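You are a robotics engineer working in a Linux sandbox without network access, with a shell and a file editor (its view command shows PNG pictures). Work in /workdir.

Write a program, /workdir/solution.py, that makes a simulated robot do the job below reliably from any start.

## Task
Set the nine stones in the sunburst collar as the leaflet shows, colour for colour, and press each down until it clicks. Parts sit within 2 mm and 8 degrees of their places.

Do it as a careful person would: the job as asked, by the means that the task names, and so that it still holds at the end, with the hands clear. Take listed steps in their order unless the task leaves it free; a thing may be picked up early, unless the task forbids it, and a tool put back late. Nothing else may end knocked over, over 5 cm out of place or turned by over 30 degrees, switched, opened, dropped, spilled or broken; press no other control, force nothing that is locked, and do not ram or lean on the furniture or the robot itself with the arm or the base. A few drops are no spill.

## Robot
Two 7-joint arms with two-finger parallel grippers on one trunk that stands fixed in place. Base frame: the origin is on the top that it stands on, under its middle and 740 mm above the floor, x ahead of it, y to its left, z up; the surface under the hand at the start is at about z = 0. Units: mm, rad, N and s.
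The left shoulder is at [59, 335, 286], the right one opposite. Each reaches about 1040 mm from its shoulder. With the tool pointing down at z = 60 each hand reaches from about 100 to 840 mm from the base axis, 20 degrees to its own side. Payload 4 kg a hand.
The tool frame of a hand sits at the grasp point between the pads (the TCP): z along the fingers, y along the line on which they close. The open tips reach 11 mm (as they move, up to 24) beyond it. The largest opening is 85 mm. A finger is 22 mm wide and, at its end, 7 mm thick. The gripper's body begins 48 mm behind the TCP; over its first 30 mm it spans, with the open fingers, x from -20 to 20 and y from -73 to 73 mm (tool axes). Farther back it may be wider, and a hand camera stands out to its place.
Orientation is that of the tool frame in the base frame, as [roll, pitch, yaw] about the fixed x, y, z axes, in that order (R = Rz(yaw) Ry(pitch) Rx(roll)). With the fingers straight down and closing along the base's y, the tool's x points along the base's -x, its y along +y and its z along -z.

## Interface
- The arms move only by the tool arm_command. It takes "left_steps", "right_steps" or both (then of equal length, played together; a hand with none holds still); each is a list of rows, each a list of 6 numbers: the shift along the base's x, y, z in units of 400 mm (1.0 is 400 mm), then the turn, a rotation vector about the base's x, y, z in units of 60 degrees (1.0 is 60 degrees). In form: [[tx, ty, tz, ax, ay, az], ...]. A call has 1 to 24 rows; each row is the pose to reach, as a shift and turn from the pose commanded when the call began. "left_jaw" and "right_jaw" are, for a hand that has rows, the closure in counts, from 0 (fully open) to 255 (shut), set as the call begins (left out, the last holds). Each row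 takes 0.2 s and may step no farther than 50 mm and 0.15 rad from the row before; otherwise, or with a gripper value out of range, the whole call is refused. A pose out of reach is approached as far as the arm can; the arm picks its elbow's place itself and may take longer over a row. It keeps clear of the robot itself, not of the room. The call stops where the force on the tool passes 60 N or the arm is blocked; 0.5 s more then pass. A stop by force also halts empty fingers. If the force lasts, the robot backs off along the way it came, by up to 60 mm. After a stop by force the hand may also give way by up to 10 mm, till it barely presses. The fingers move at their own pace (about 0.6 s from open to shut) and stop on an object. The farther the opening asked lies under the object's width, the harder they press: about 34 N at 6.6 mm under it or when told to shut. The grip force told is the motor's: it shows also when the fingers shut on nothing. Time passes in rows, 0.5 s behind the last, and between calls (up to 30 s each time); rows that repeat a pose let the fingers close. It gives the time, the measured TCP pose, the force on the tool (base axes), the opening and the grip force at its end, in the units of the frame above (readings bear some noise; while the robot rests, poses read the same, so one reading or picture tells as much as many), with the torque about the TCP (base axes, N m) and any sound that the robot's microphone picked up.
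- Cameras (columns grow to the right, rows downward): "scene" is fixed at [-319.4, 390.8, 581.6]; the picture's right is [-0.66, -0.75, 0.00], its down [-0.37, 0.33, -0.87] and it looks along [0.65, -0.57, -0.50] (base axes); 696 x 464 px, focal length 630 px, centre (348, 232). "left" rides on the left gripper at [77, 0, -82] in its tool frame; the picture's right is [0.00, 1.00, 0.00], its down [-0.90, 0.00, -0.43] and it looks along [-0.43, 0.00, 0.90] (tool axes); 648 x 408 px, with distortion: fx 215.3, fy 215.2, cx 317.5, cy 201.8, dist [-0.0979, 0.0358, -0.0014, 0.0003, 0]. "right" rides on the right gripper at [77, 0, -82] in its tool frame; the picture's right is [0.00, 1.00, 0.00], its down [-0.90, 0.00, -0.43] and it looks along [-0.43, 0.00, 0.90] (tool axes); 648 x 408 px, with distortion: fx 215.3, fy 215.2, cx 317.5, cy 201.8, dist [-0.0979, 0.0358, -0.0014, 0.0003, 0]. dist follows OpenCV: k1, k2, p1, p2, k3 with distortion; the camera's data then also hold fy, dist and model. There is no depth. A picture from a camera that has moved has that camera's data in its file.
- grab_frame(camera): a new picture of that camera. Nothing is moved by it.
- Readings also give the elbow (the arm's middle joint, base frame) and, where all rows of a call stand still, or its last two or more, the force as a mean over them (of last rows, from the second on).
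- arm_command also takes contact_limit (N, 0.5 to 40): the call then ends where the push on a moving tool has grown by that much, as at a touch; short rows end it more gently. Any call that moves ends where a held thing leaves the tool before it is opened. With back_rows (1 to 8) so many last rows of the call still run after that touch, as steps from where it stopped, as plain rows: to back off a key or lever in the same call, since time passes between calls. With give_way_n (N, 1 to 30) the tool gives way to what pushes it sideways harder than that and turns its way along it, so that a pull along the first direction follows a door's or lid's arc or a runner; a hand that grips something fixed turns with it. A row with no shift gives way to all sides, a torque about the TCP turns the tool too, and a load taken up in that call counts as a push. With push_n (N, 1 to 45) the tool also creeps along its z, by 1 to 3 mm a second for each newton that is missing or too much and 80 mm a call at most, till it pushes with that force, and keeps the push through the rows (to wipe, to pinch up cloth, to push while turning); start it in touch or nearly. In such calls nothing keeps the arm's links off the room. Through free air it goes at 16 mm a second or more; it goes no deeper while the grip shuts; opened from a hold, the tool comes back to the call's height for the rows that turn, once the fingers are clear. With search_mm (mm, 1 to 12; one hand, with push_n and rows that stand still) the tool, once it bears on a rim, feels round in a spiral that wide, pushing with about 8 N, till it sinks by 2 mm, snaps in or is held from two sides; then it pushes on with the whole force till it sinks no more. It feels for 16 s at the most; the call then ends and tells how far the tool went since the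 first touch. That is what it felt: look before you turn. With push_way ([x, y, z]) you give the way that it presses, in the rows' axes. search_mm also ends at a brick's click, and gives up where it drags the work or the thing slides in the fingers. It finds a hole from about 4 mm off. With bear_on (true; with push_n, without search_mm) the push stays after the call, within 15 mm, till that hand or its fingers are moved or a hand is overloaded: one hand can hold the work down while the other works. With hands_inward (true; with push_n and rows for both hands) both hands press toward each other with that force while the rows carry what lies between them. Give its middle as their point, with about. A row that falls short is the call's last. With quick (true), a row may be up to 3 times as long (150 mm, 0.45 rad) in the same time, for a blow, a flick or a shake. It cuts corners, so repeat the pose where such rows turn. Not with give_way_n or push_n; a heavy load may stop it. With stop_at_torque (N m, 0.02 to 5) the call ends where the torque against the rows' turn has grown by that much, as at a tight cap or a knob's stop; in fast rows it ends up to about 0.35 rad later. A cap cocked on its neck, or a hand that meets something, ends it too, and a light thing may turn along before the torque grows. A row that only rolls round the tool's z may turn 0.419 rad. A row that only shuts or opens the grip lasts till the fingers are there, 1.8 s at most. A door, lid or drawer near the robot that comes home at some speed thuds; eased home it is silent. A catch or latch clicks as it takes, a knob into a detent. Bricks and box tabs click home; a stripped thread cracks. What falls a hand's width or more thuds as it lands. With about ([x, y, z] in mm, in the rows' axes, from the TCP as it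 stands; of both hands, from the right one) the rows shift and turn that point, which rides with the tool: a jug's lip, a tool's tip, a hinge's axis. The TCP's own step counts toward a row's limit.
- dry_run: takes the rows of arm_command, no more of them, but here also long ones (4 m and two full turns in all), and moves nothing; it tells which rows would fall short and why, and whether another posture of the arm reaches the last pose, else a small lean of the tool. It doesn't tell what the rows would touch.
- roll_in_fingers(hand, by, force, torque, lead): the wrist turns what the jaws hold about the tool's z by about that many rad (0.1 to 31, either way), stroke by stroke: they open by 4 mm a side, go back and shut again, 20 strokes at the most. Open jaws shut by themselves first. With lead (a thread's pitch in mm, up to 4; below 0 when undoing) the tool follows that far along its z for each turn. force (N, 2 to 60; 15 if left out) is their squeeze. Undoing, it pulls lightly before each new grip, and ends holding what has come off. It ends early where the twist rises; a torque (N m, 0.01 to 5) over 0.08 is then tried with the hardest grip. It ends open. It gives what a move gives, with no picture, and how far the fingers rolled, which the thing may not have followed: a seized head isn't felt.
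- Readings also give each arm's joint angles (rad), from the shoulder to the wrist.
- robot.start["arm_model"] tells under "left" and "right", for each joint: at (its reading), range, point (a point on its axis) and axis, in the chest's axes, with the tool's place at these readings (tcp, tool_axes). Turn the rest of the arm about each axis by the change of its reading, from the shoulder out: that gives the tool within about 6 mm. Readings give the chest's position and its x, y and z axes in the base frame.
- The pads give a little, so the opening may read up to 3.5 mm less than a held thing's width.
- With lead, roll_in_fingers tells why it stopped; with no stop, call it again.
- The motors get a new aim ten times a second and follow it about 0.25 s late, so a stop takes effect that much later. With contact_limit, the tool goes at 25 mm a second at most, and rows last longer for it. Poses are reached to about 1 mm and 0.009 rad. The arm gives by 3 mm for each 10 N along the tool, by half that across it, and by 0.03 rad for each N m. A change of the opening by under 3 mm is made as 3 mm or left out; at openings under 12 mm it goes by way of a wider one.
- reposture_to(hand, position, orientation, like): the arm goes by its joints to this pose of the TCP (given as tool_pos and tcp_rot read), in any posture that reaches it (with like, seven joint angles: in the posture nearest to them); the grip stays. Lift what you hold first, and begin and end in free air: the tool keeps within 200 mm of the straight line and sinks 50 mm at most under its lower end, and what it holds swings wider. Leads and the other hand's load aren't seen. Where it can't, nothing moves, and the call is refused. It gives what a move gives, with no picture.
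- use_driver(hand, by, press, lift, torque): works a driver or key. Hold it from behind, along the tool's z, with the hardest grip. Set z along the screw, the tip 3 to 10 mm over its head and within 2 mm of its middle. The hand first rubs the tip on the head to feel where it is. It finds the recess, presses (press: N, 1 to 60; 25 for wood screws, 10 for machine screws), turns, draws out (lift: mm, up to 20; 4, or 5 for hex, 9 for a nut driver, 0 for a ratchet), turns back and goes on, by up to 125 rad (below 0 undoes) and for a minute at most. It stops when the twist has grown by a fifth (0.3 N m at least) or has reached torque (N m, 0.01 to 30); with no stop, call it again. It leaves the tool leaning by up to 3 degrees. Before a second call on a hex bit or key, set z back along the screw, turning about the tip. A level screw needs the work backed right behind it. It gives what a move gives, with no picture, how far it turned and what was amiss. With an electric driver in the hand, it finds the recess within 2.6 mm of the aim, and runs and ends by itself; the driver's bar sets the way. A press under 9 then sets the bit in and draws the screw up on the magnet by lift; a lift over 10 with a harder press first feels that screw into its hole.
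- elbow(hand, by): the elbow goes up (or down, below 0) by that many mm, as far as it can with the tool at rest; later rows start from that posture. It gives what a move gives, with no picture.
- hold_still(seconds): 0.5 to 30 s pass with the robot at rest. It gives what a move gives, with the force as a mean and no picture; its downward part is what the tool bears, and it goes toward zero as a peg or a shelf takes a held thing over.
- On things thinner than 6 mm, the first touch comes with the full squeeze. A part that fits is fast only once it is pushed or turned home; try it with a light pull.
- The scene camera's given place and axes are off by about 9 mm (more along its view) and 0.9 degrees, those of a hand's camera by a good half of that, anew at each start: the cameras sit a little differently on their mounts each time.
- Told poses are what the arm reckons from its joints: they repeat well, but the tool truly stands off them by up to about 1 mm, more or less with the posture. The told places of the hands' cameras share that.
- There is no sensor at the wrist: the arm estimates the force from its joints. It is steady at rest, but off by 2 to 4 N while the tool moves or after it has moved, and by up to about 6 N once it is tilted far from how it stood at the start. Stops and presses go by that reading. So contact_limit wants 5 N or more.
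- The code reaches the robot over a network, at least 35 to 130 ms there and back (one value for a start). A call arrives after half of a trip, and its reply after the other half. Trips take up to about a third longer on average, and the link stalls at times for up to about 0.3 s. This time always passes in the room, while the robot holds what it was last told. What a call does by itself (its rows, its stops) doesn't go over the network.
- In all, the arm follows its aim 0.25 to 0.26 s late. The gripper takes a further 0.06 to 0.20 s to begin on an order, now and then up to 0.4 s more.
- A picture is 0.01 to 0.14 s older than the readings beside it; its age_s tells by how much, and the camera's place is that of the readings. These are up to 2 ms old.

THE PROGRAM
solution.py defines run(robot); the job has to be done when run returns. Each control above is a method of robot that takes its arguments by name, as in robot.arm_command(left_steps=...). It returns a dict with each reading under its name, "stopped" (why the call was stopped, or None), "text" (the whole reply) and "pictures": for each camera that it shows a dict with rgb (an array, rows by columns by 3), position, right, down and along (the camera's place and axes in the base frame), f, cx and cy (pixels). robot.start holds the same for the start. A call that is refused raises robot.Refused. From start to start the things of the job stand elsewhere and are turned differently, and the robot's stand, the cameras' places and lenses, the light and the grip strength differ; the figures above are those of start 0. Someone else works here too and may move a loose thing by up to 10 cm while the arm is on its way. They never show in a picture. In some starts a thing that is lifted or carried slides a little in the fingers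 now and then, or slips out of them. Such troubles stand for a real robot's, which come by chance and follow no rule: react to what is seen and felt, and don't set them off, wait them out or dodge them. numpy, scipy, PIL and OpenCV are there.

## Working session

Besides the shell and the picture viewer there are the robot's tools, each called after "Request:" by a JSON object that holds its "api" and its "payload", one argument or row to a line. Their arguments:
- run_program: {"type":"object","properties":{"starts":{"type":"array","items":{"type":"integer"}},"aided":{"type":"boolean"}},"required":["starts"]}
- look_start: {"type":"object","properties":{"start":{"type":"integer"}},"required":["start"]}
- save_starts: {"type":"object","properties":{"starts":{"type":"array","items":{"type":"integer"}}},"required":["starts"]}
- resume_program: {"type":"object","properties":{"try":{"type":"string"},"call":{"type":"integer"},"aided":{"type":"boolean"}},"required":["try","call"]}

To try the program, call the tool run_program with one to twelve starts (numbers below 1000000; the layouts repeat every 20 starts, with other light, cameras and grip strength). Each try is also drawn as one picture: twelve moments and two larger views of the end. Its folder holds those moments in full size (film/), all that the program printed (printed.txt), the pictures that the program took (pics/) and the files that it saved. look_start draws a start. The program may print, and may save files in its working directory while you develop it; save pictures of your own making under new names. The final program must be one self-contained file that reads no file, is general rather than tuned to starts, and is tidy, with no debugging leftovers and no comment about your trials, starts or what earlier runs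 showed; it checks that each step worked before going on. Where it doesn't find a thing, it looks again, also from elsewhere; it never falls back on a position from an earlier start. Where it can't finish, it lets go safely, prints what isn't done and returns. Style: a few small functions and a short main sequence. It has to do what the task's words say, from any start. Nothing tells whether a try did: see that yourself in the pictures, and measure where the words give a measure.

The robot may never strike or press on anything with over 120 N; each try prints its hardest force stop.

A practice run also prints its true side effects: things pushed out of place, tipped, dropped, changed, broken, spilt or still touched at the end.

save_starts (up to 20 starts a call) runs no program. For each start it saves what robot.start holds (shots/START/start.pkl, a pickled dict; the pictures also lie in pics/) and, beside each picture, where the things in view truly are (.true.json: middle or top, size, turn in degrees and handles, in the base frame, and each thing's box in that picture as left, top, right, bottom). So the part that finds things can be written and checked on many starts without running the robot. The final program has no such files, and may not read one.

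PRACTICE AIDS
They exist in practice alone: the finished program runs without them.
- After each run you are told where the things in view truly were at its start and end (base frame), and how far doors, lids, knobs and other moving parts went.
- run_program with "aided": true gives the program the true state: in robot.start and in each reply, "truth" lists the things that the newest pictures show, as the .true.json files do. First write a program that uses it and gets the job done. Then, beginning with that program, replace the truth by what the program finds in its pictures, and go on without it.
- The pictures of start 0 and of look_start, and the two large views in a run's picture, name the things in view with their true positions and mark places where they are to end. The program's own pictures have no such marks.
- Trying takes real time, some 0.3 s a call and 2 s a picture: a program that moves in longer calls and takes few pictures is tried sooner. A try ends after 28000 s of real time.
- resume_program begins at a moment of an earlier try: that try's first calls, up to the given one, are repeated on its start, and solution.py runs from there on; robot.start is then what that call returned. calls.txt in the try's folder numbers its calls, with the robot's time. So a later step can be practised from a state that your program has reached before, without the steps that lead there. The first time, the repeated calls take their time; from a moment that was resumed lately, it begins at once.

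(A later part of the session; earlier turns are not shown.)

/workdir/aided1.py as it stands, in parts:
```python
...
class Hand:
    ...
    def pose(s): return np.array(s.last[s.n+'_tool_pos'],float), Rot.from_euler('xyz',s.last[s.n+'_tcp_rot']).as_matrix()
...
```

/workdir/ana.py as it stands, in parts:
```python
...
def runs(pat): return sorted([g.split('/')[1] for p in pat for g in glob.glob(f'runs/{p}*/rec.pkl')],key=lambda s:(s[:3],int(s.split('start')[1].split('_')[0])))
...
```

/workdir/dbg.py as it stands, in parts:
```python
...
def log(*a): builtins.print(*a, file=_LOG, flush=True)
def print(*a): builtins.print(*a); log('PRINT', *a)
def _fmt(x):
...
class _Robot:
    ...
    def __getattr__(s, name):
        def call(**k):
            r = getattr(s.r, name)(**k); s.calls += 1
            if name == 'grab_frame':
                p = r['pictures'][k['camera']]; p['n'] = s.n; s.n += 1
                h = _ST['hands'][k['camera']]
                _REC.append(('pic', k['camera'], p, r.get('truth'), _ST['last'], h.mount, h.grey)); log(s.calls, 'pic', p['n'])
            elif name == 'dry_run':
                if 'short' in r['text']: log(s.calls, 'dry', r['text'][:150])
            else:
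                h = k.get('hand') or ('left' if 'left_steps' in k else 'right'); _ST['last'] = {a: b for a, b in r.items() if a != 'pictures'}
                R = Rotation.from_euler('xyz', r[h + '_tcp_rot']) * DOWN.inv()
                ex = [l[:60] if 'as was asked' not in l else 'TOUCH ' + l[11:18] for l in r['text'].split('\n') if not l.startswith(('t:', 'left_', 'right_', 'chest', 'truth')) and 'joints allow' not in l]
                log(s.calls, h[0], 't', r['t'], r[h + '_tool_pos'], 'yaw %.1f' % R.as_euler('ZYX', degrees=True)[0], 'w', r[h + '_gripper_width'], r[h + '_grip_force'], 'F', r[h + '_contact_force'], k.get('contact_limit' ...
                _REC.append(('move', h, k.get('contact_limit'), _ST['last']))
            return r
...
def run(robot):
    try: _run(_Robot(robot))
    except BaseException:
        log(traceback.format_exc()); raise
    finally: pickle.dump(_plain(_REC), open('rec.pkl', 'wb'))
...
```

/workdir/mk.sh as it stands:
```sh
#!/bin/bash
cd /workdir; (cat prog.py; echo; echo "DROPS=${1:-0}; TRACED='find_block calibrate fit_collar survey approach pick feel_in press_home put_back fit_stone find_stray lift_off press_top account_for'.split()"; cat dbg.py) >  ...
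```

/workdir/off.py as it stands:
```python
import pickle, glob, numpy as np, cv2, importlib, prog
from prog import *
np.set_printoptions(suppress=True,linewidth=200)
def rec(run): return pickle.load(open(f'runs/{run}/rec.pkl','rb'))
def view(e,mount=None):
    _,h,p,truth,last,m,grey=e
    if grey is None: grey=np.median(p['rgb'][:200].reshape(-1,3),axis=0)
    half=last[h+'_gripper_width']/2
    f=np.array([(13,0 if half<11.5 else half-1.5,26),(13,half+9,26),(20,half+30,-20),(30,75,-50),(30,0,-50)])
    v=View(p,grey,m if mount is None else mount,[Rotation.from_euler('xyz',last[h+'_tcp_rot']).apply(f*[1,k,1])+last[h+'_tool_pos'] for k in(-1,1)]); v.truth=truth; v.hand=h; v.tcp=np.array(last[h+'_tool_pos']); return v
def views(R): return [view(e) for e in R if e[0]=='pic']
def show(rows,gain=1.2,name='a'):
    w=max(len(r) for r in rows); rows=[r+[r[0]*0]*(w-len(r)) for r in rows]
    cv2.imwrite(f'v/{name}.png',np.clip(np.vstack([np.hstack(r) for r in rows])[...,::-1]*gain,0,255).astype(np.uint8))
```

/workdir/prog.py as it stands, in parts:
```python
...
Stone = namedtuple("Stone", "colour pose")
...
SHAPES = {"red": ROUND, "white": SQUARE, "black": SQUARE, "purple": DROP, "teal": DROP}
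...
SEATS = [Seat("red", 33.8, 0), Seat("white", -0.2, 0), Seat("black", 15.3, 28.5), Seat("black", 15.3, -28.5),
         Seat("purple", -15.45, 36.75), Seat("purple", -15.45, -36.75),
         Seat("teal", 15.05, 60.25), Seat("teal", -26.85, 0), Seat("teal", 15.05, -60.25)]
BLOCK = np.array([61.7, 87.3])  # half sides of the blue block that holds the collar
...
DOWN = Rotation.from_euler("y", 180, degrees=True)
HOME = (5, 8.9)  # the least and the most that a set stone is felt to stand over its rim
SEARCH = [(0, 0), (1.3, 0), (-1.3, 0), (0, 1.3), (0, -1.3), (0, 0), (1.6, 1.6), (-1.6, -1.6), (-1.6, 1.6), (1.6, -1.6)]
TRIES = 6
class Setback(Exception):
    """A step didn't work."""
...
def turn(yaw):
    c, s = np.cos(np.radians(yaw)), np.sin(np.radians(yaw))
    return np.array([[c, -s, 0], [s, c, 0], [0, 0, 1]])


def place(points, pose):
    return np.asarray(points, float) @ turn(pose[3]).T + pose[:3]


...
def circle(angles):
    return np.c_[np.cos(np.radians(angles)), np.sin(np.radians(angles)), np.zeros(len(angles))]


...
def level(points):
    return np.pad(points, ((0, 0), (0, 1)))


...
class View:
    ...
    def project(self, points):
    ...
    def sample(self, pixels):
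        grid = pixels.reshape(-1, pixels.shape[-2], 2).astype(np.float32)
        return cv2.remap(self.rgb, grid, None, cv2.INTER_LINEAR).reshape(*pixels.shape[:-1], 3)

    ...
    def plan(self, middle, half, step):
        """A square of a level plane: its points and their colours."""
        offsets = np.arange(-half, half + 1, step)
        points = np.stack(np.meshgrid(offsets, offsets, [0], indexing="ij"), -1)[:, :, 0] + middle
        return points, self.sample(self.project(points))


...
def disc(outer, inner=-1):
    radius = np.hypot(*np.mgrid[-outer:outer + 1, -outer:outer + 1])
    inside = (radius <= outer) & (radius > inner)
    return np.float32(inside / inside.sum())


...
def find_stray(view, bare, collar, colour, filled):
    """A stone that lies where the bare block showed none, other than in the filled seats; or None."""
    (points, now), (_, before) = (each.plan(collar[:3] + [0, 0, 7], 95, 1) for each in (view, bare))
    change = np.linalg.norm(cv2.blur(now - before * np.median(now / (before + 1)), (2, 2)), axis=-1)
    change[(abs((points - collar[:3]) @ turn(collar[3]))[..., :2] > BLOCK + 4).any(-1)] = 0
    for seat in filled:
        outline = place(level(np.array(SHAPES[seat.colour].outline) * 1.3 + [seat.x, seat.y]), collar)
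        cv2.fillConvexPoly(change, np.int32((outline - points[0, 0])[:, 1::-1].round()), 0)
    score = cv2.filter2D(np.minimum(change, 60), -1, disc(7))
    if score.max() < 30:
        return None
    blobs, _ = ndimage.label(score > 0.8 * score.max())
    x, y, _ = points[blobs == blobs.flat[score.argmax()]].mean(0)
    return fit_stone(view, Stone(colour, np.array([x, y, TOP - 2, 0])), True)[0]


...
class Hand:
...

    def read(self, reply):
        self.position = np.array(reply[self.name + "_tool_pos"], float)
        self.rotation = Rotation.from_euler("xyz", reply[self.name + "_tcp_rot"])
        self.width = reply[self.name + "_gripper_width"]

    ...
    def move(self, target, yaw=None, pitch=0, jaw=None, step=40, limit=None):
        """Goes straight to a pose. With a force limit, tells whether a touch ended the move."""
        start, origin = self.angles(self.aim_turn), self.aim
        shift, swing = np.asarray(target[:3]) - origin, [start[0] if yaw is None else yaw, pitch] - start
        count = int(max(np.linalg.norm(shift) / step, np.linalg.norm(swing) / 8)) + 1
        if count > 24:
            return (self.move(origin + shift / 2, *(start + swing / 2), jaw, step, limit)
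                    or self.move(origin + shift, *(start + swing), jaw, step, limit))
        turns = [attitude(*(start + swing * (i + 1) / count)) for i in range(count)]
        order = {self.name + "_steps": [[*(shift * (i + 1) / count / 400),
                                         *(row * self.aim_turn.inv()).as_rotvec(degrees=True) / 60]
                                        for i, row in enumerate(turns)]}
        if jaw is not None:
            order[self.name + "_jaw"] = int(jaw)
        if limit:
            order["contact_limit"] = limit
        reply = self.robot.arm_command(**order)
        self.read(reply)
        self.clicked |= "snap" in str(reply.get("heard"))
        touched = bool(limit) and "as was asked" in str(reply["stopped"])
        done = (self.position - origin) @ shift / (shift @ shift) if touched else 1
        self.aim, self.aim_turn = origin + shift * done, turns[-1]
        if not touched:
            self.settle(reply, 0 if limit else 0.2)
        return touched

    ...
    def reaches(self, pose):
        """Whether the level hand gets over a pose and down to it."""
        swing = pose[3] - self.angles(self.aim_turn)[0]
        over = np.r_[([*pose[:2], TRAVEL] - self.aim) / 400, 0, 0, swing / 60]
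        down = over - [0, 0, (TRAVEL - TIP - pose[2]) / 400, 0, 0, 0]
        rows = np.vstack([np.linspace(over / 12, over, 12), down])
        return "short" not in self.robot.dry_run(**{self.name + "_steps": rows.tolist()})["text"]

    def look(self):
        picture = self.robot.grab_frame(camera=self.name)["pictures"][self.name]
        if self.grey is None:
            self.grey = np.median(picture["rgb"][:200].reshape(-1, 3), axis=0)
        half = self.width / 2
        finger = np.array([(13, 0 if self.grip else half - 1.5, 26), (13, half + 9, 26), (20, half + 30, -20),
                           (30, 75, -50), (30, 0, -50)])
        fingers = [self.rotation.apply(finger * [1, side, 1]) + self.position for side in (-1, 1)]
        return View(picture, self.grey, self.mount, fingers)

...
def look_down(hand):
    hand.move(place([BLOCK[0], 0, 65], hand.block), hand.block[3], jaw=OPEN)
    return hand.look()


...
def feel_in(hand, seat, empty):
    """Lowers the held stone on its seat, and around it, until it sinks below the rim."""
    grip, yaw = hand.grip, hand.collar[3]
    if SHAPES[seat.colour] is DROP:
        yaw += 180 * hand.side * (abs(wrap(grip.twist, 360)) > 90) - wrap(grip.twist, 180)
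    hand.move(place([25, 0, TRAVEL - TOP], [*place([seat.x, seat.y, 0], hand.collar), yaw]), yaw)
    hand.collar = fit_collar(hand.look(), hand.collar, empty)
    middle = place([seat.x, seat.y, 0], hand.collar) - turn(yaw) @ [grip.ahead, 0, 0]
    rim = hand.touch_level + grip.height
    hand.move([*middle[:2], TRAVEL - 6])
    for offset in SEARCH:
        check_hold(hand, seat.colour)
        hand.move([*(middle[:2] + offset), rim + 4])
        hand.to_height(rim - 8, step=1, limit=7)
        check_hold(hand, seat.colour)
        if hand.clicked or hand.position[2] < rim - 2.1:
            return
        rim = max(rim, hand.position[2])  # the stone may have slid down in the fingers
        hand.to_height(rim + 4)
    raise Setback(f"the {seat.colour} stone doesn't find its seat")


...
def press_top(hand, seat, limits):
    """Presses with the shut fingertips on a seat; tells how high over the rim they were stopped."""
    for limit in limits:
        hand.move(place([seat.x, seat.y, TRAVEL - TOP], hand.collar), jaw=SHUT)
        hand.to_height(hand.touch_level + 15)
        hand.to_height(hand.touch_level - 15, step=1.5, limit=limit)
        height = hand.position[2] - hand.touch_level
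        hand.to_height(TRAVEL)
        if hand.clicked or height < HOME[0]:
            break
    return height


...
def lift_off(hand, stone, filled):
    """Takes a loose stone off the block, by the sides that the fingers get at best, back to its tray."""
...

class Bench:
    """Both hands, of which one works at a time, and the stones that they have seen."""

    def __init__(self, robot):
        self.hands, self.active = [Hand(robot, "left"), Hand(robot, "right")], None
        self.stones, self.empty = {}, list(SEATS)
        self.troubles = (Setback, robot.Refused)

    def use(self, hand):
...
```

View /workdir/v/a.png

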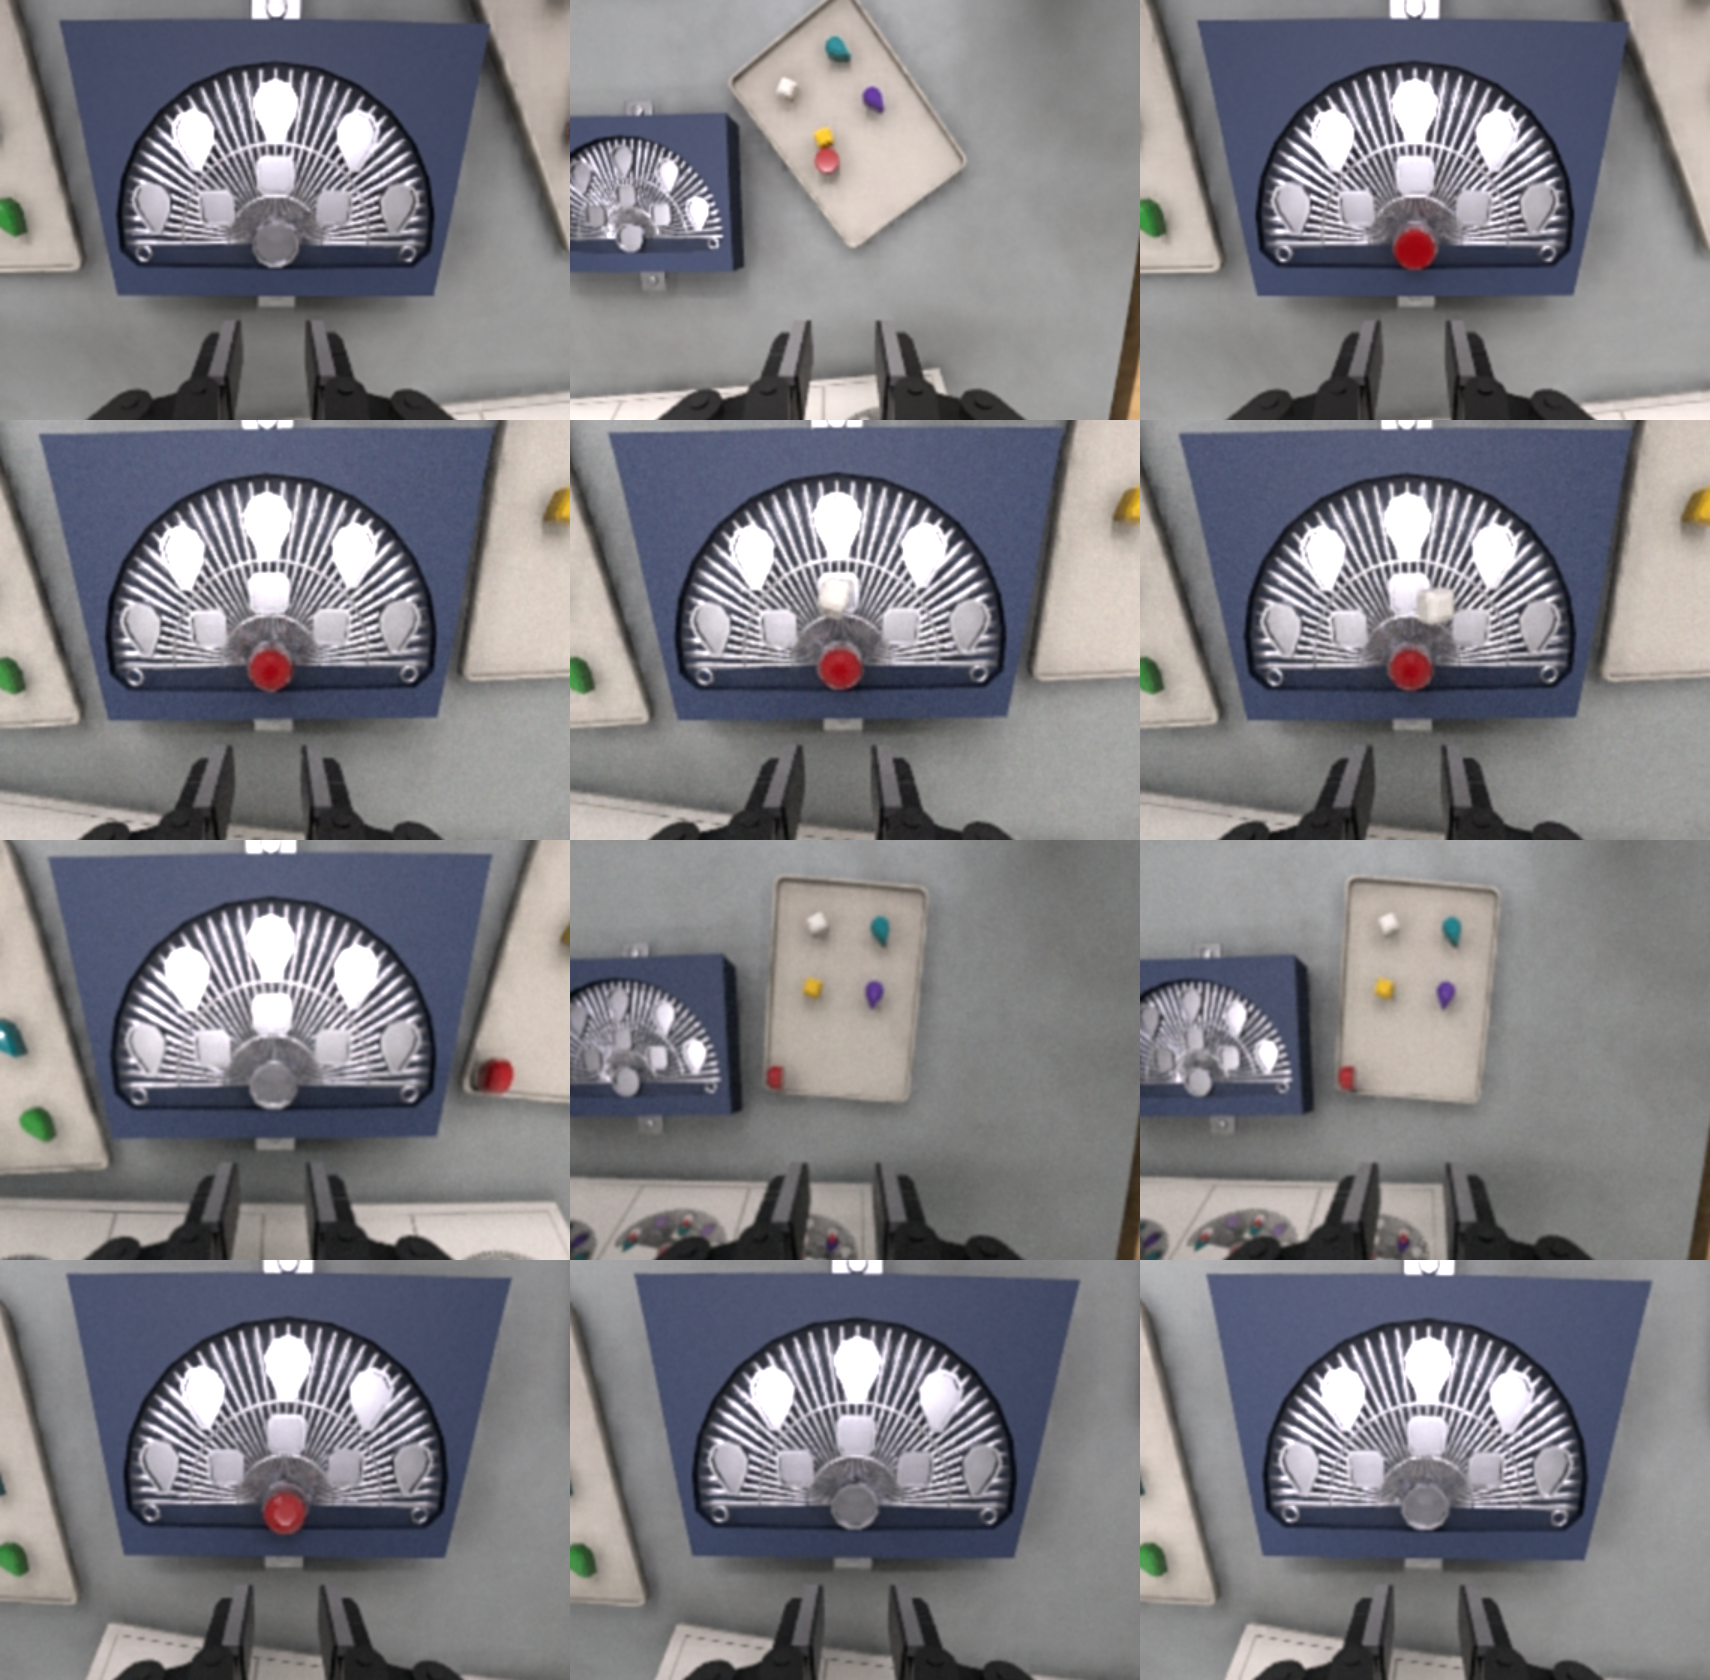

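```bash
cd /workdir; cat > t13.py <<'E'
from off import *
from ana import runs
import sys
def score(view,bare,collar,filled):
    points,now=view.plan(collar[:3]+[0,0,7],95,1)
    free=(abs((points-collar[:3])@turn(collar[3]))[...,:2]<BLOCK-2).all(-1).astype(np.float32)
    for seat in filled:
        outline = place(level(np.array(SHAPES[seat.colour].outline) * 1.3 + [seat.x, seat.y]), collar)
        cv2.fillConvexPoly(free, np.int32((outline - points[0, 0])[:, 1::-1].round()), 0)
    ch=[]
    for shift in [np.zeros(3),*1.2*circle(range(0,360,60))]:
        before=bare.sample(bare.project(points+shift))
        d=(now-before*np.median(now/(before+1)))*free[...,None]
        d=cv2.filter2D(d,-1,disc(6))
        ch.append(abs(d.mean(-1))+1.5*np.ptp(d,axis=-1))
    return points,np.min(ch,0)
if __name__=='__main__':
  for run in runs(sys.argv[1:]):
    R=rec(run); V=[];bare={};k=0
    for e in R:
        if e[0]=='pic': V.append(view(e))
        if e[0]=='fit_collar' and V[-1].hand not in bare: bare[V[-1].hand]=(V[-1],e[2])
        if e[0]=='find_stray':
            v=V[-1]; col=[t for t in v.truth if t['name']=='sunburst collar'][0]; b,c=bare[v.hand]
            if np.linalg.norm(np.array(col['centre'])[:2]-c[:2])>3 or abs(col['yaw']+90)>3 or col['tilt']>1: continue
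            on=[t for t in v.truth if t['name'].endswith('stone') and t['centre'][2]>28]
            filled=[s for s in SEATS if s.colour!=e[1][1] and any(np.linalg.norm(np.array(t['centre'][:2])-place([s.x,s.y,0],c)[:2])<2 and t['centre'][2]<34 for t in on)]
            st=[t for t in on if all(np.linalg.norm(np.array(t['centre'][:2])-place([s.x,s.y,0],c)[:2])>2 for s in filled)]
            P,S=score(v,b,c,filled); p=P.reshape(-1,3)[S.argmax()]
            k+=1
            if k<14: print(run,len(V)-1,e[1][1],'max %.0f'%S.max(),p[:2].round(0),[(t['centre'],t['tilt']) for t in st])
E
python t13.py 015
```

```text
015_start14 20 red max 12 [291. -39.] []
015_start14 25 red max 209 [345.  -5.] [([345.0, -5.0, 33.0], 180)]
015_start14 29 white max 71 [297.  30.] [([298.0, 33.0, 35.0], 53)]
015_start14 30 white max 18 [325.  -5.] []
015_start14 35 white max 27 [307.  -3.] [([310.0, -5.0, 33.0], 90)]
015_start14 36 white max 16 [336.  24.] []
015_start14 37 white max 18 [326.  -8.] []
015_start14 38 white max 22 [325.  -5.] []
015_start14 39 white max 17 [337. -58.] []
015_start14 40 white max 14 [325.  -6.] []
015_start14 41 white max 24 [326.  -1.] []
015_start14 42 white max 16 [337. -55.] []
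015_start14 43 white max 22 [326.  -8.] []
015_start15 17 red max 181 [343.  -5.] [([345.0, -5.0, 34.0], 0)]
015_start15 21 white max 31 [312.  -5.] [([313.0, -7.0, 35.0], 90)]
015_start15 22 white max 82 [314.   9.] [([316.0, 8.0, 35.0], 33)]
015_start15 23 white max 17 [332.   9.] []
015_start15 24 white max 11 [334.  11.] []
015_start15 25 white max 23 [328.   5.] []
015_start15 26 white max 22 [328.   5.] []
015_start15 27 white max 17 [331.   7.] []
015_start15 38 black max 67 [313. -63.] [([312.0, -71.0, 36.0], 3)]
015_start15 39 black max 12 [333.  42.] []
015_start16 17 red max 16 [279.  -1.] []
015_start16 51 white max 26 [292. -38.] []
015_start17 17 red max 124 [346.  -4.] [([347.0, -6.0, 35.0], 17)]
015_start17 18 red max 20 [284.  -8.] []
015_start17 19 red max 26 [283.  -6.] []
015_start17 20 red max 21 [294. -40.] []
015_start17 21 red max 23 [293. -40.] []
015_start17 32 white max 26 [314.  -6.] [([311.0, -3.0, 34.0], 137)]
015_start17 33 white max 171 [344.  -5.] [([345.0, -4.0, 33.0], 0)]
015_start17 34 white max 164 [344.  -5.] [([345.0, -4.0, 33.0], 0)]
015_start17 35 white max 172 [345.  -5.] [([345.0, -4.0, 33.0], 0)]
015_start17 36 white max 167 [345.  -5.] [([345.0, -4.0, 33.0], 0)]
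015_start17 37 white max 165 [344.  -5.] [([345.0, -4.0, 33.0], 0)]
015_start17 38 white max 179 [344.  -5.] [([345.0, -4.0, 33.0], 0)]
015_start17 39 white max 162 [343.  -5.] [([345.0, -4.0, 33.0], 0)]
```

```bash
cd /workdir; python - <<'E'
s=open('prog.py').read()
def rep(a,b):
    global s
    assert s.count(a)==1,(s.count(a),a)
    s=s.replace(a,b)
a=s.index('    (points, now), (_, before)');b=s.index('    blobs, _ = ndimage.label(score > 0.8')
s=s[:a]+'''    points, now = view.plan(collar[:3] + [0, 0, 7], 95, 1)
    free = np.float32((abs((points - collar[:3]) @ turn(collar[3]))[..., :2] < BLOCK - 2).all(-1))
    for seat in filled:
        outline = place(level(np.array(SHAPES[seat.colour].outline) * 1.3 + [seat.x, seat.y]), collar)
        cv2.fillConvexPoly(free, np.int32((outline - points[0, 0])[:, 1::-1].round()), 0)
    score = np.inf
    for play in [np.zeros(3), *1.2 * circle(range(0, 360, 60))]:
        before = bare.sample(bare.project(points + play))
        change = cv2.filter2D((now - before * np.median(now / (before + 1))) * free[..., None], -1, disc(6))
        score = np.minimum(score, abs(change.mean(-1)) + 1.5 * np.ptp(change, axis=-1))
    if score.max() < 45:
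        return None
'''+s[b:]
a=s.index('    middle = place([seat.x, seat.y, 0], hand.collar)\n    for _ in range(TRIES)');b=s.index('class Bench')
s=s[:a]+'''    middle = place([seat.x, seat.y, 0], hand.collar)
    stray = find_stray(look_down(hand), hand.bare, hand.collar, seat.colour, filled)
    if not hand.clicked and (stray is None or np.linalg.norm((stray.pose[:3] - middle)[:2]) < 2):
        if press_top(hand, seat, [7, 30]) > 5:
            stray = stray or Stone(seat.colour, np.r_[middle, hand.collar[3]])
    if stray and not hand.clicked:
        lift_off(hand, stray, filled)
        raise Setback(f"the {seat.colour} stone had to be taken off the collar")
    return hand.clicked


'''+s[b:]
rep("height < HOME[0]","height < 5")
rep("HOME = (5, 8.9)  # the least and the most that a set stone is felt to stand over its rim\n","")
rep('''    def read(self, reply):
''','''    def call(self, control, **arguments):
        reply = getattr(self.robot, control)(**arguments)
        self.clicked |= "snap" in str(reply.get("heard"))
        return reply

    def read(self, reply):
''')
rep('''        reply = self.robot.arm_command(**order)
        self.read(reply)
        self.clicked |= "snap" in str(reply.get("heard"))
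''','''        reply = self.call("arm_command", **order)
        self.read(reply)
''')
rep('self.robot.grab_frame(camera=self.name)','self.call("grab_frame", camera=self.name)')
rep('self.robot.dry_run(**','self.call("dry_run", **')
open('prog.py','w').write(s)
s=open('dbg.py').read()
s=s.replace("            r = getattr(s.r, name)(**k); s.calls += 1\n","            if s.calls > 800: raise SystemExit('cap')\n            r = getattr(s.r, name)(**k); s.calls += 1\n")
s=s.replace("def print(*a): builtins.print(*a); log('PRINT', *a)","def print(*a): log('PRINT', *a)")
s=s.replace("    except BaseException:","    except SystemExit: builtins.print('CAP')\n    except BaseException:")
open('dbg.py','w').write(s)
E
./mk.sh 0
```

```text
(no output)
```

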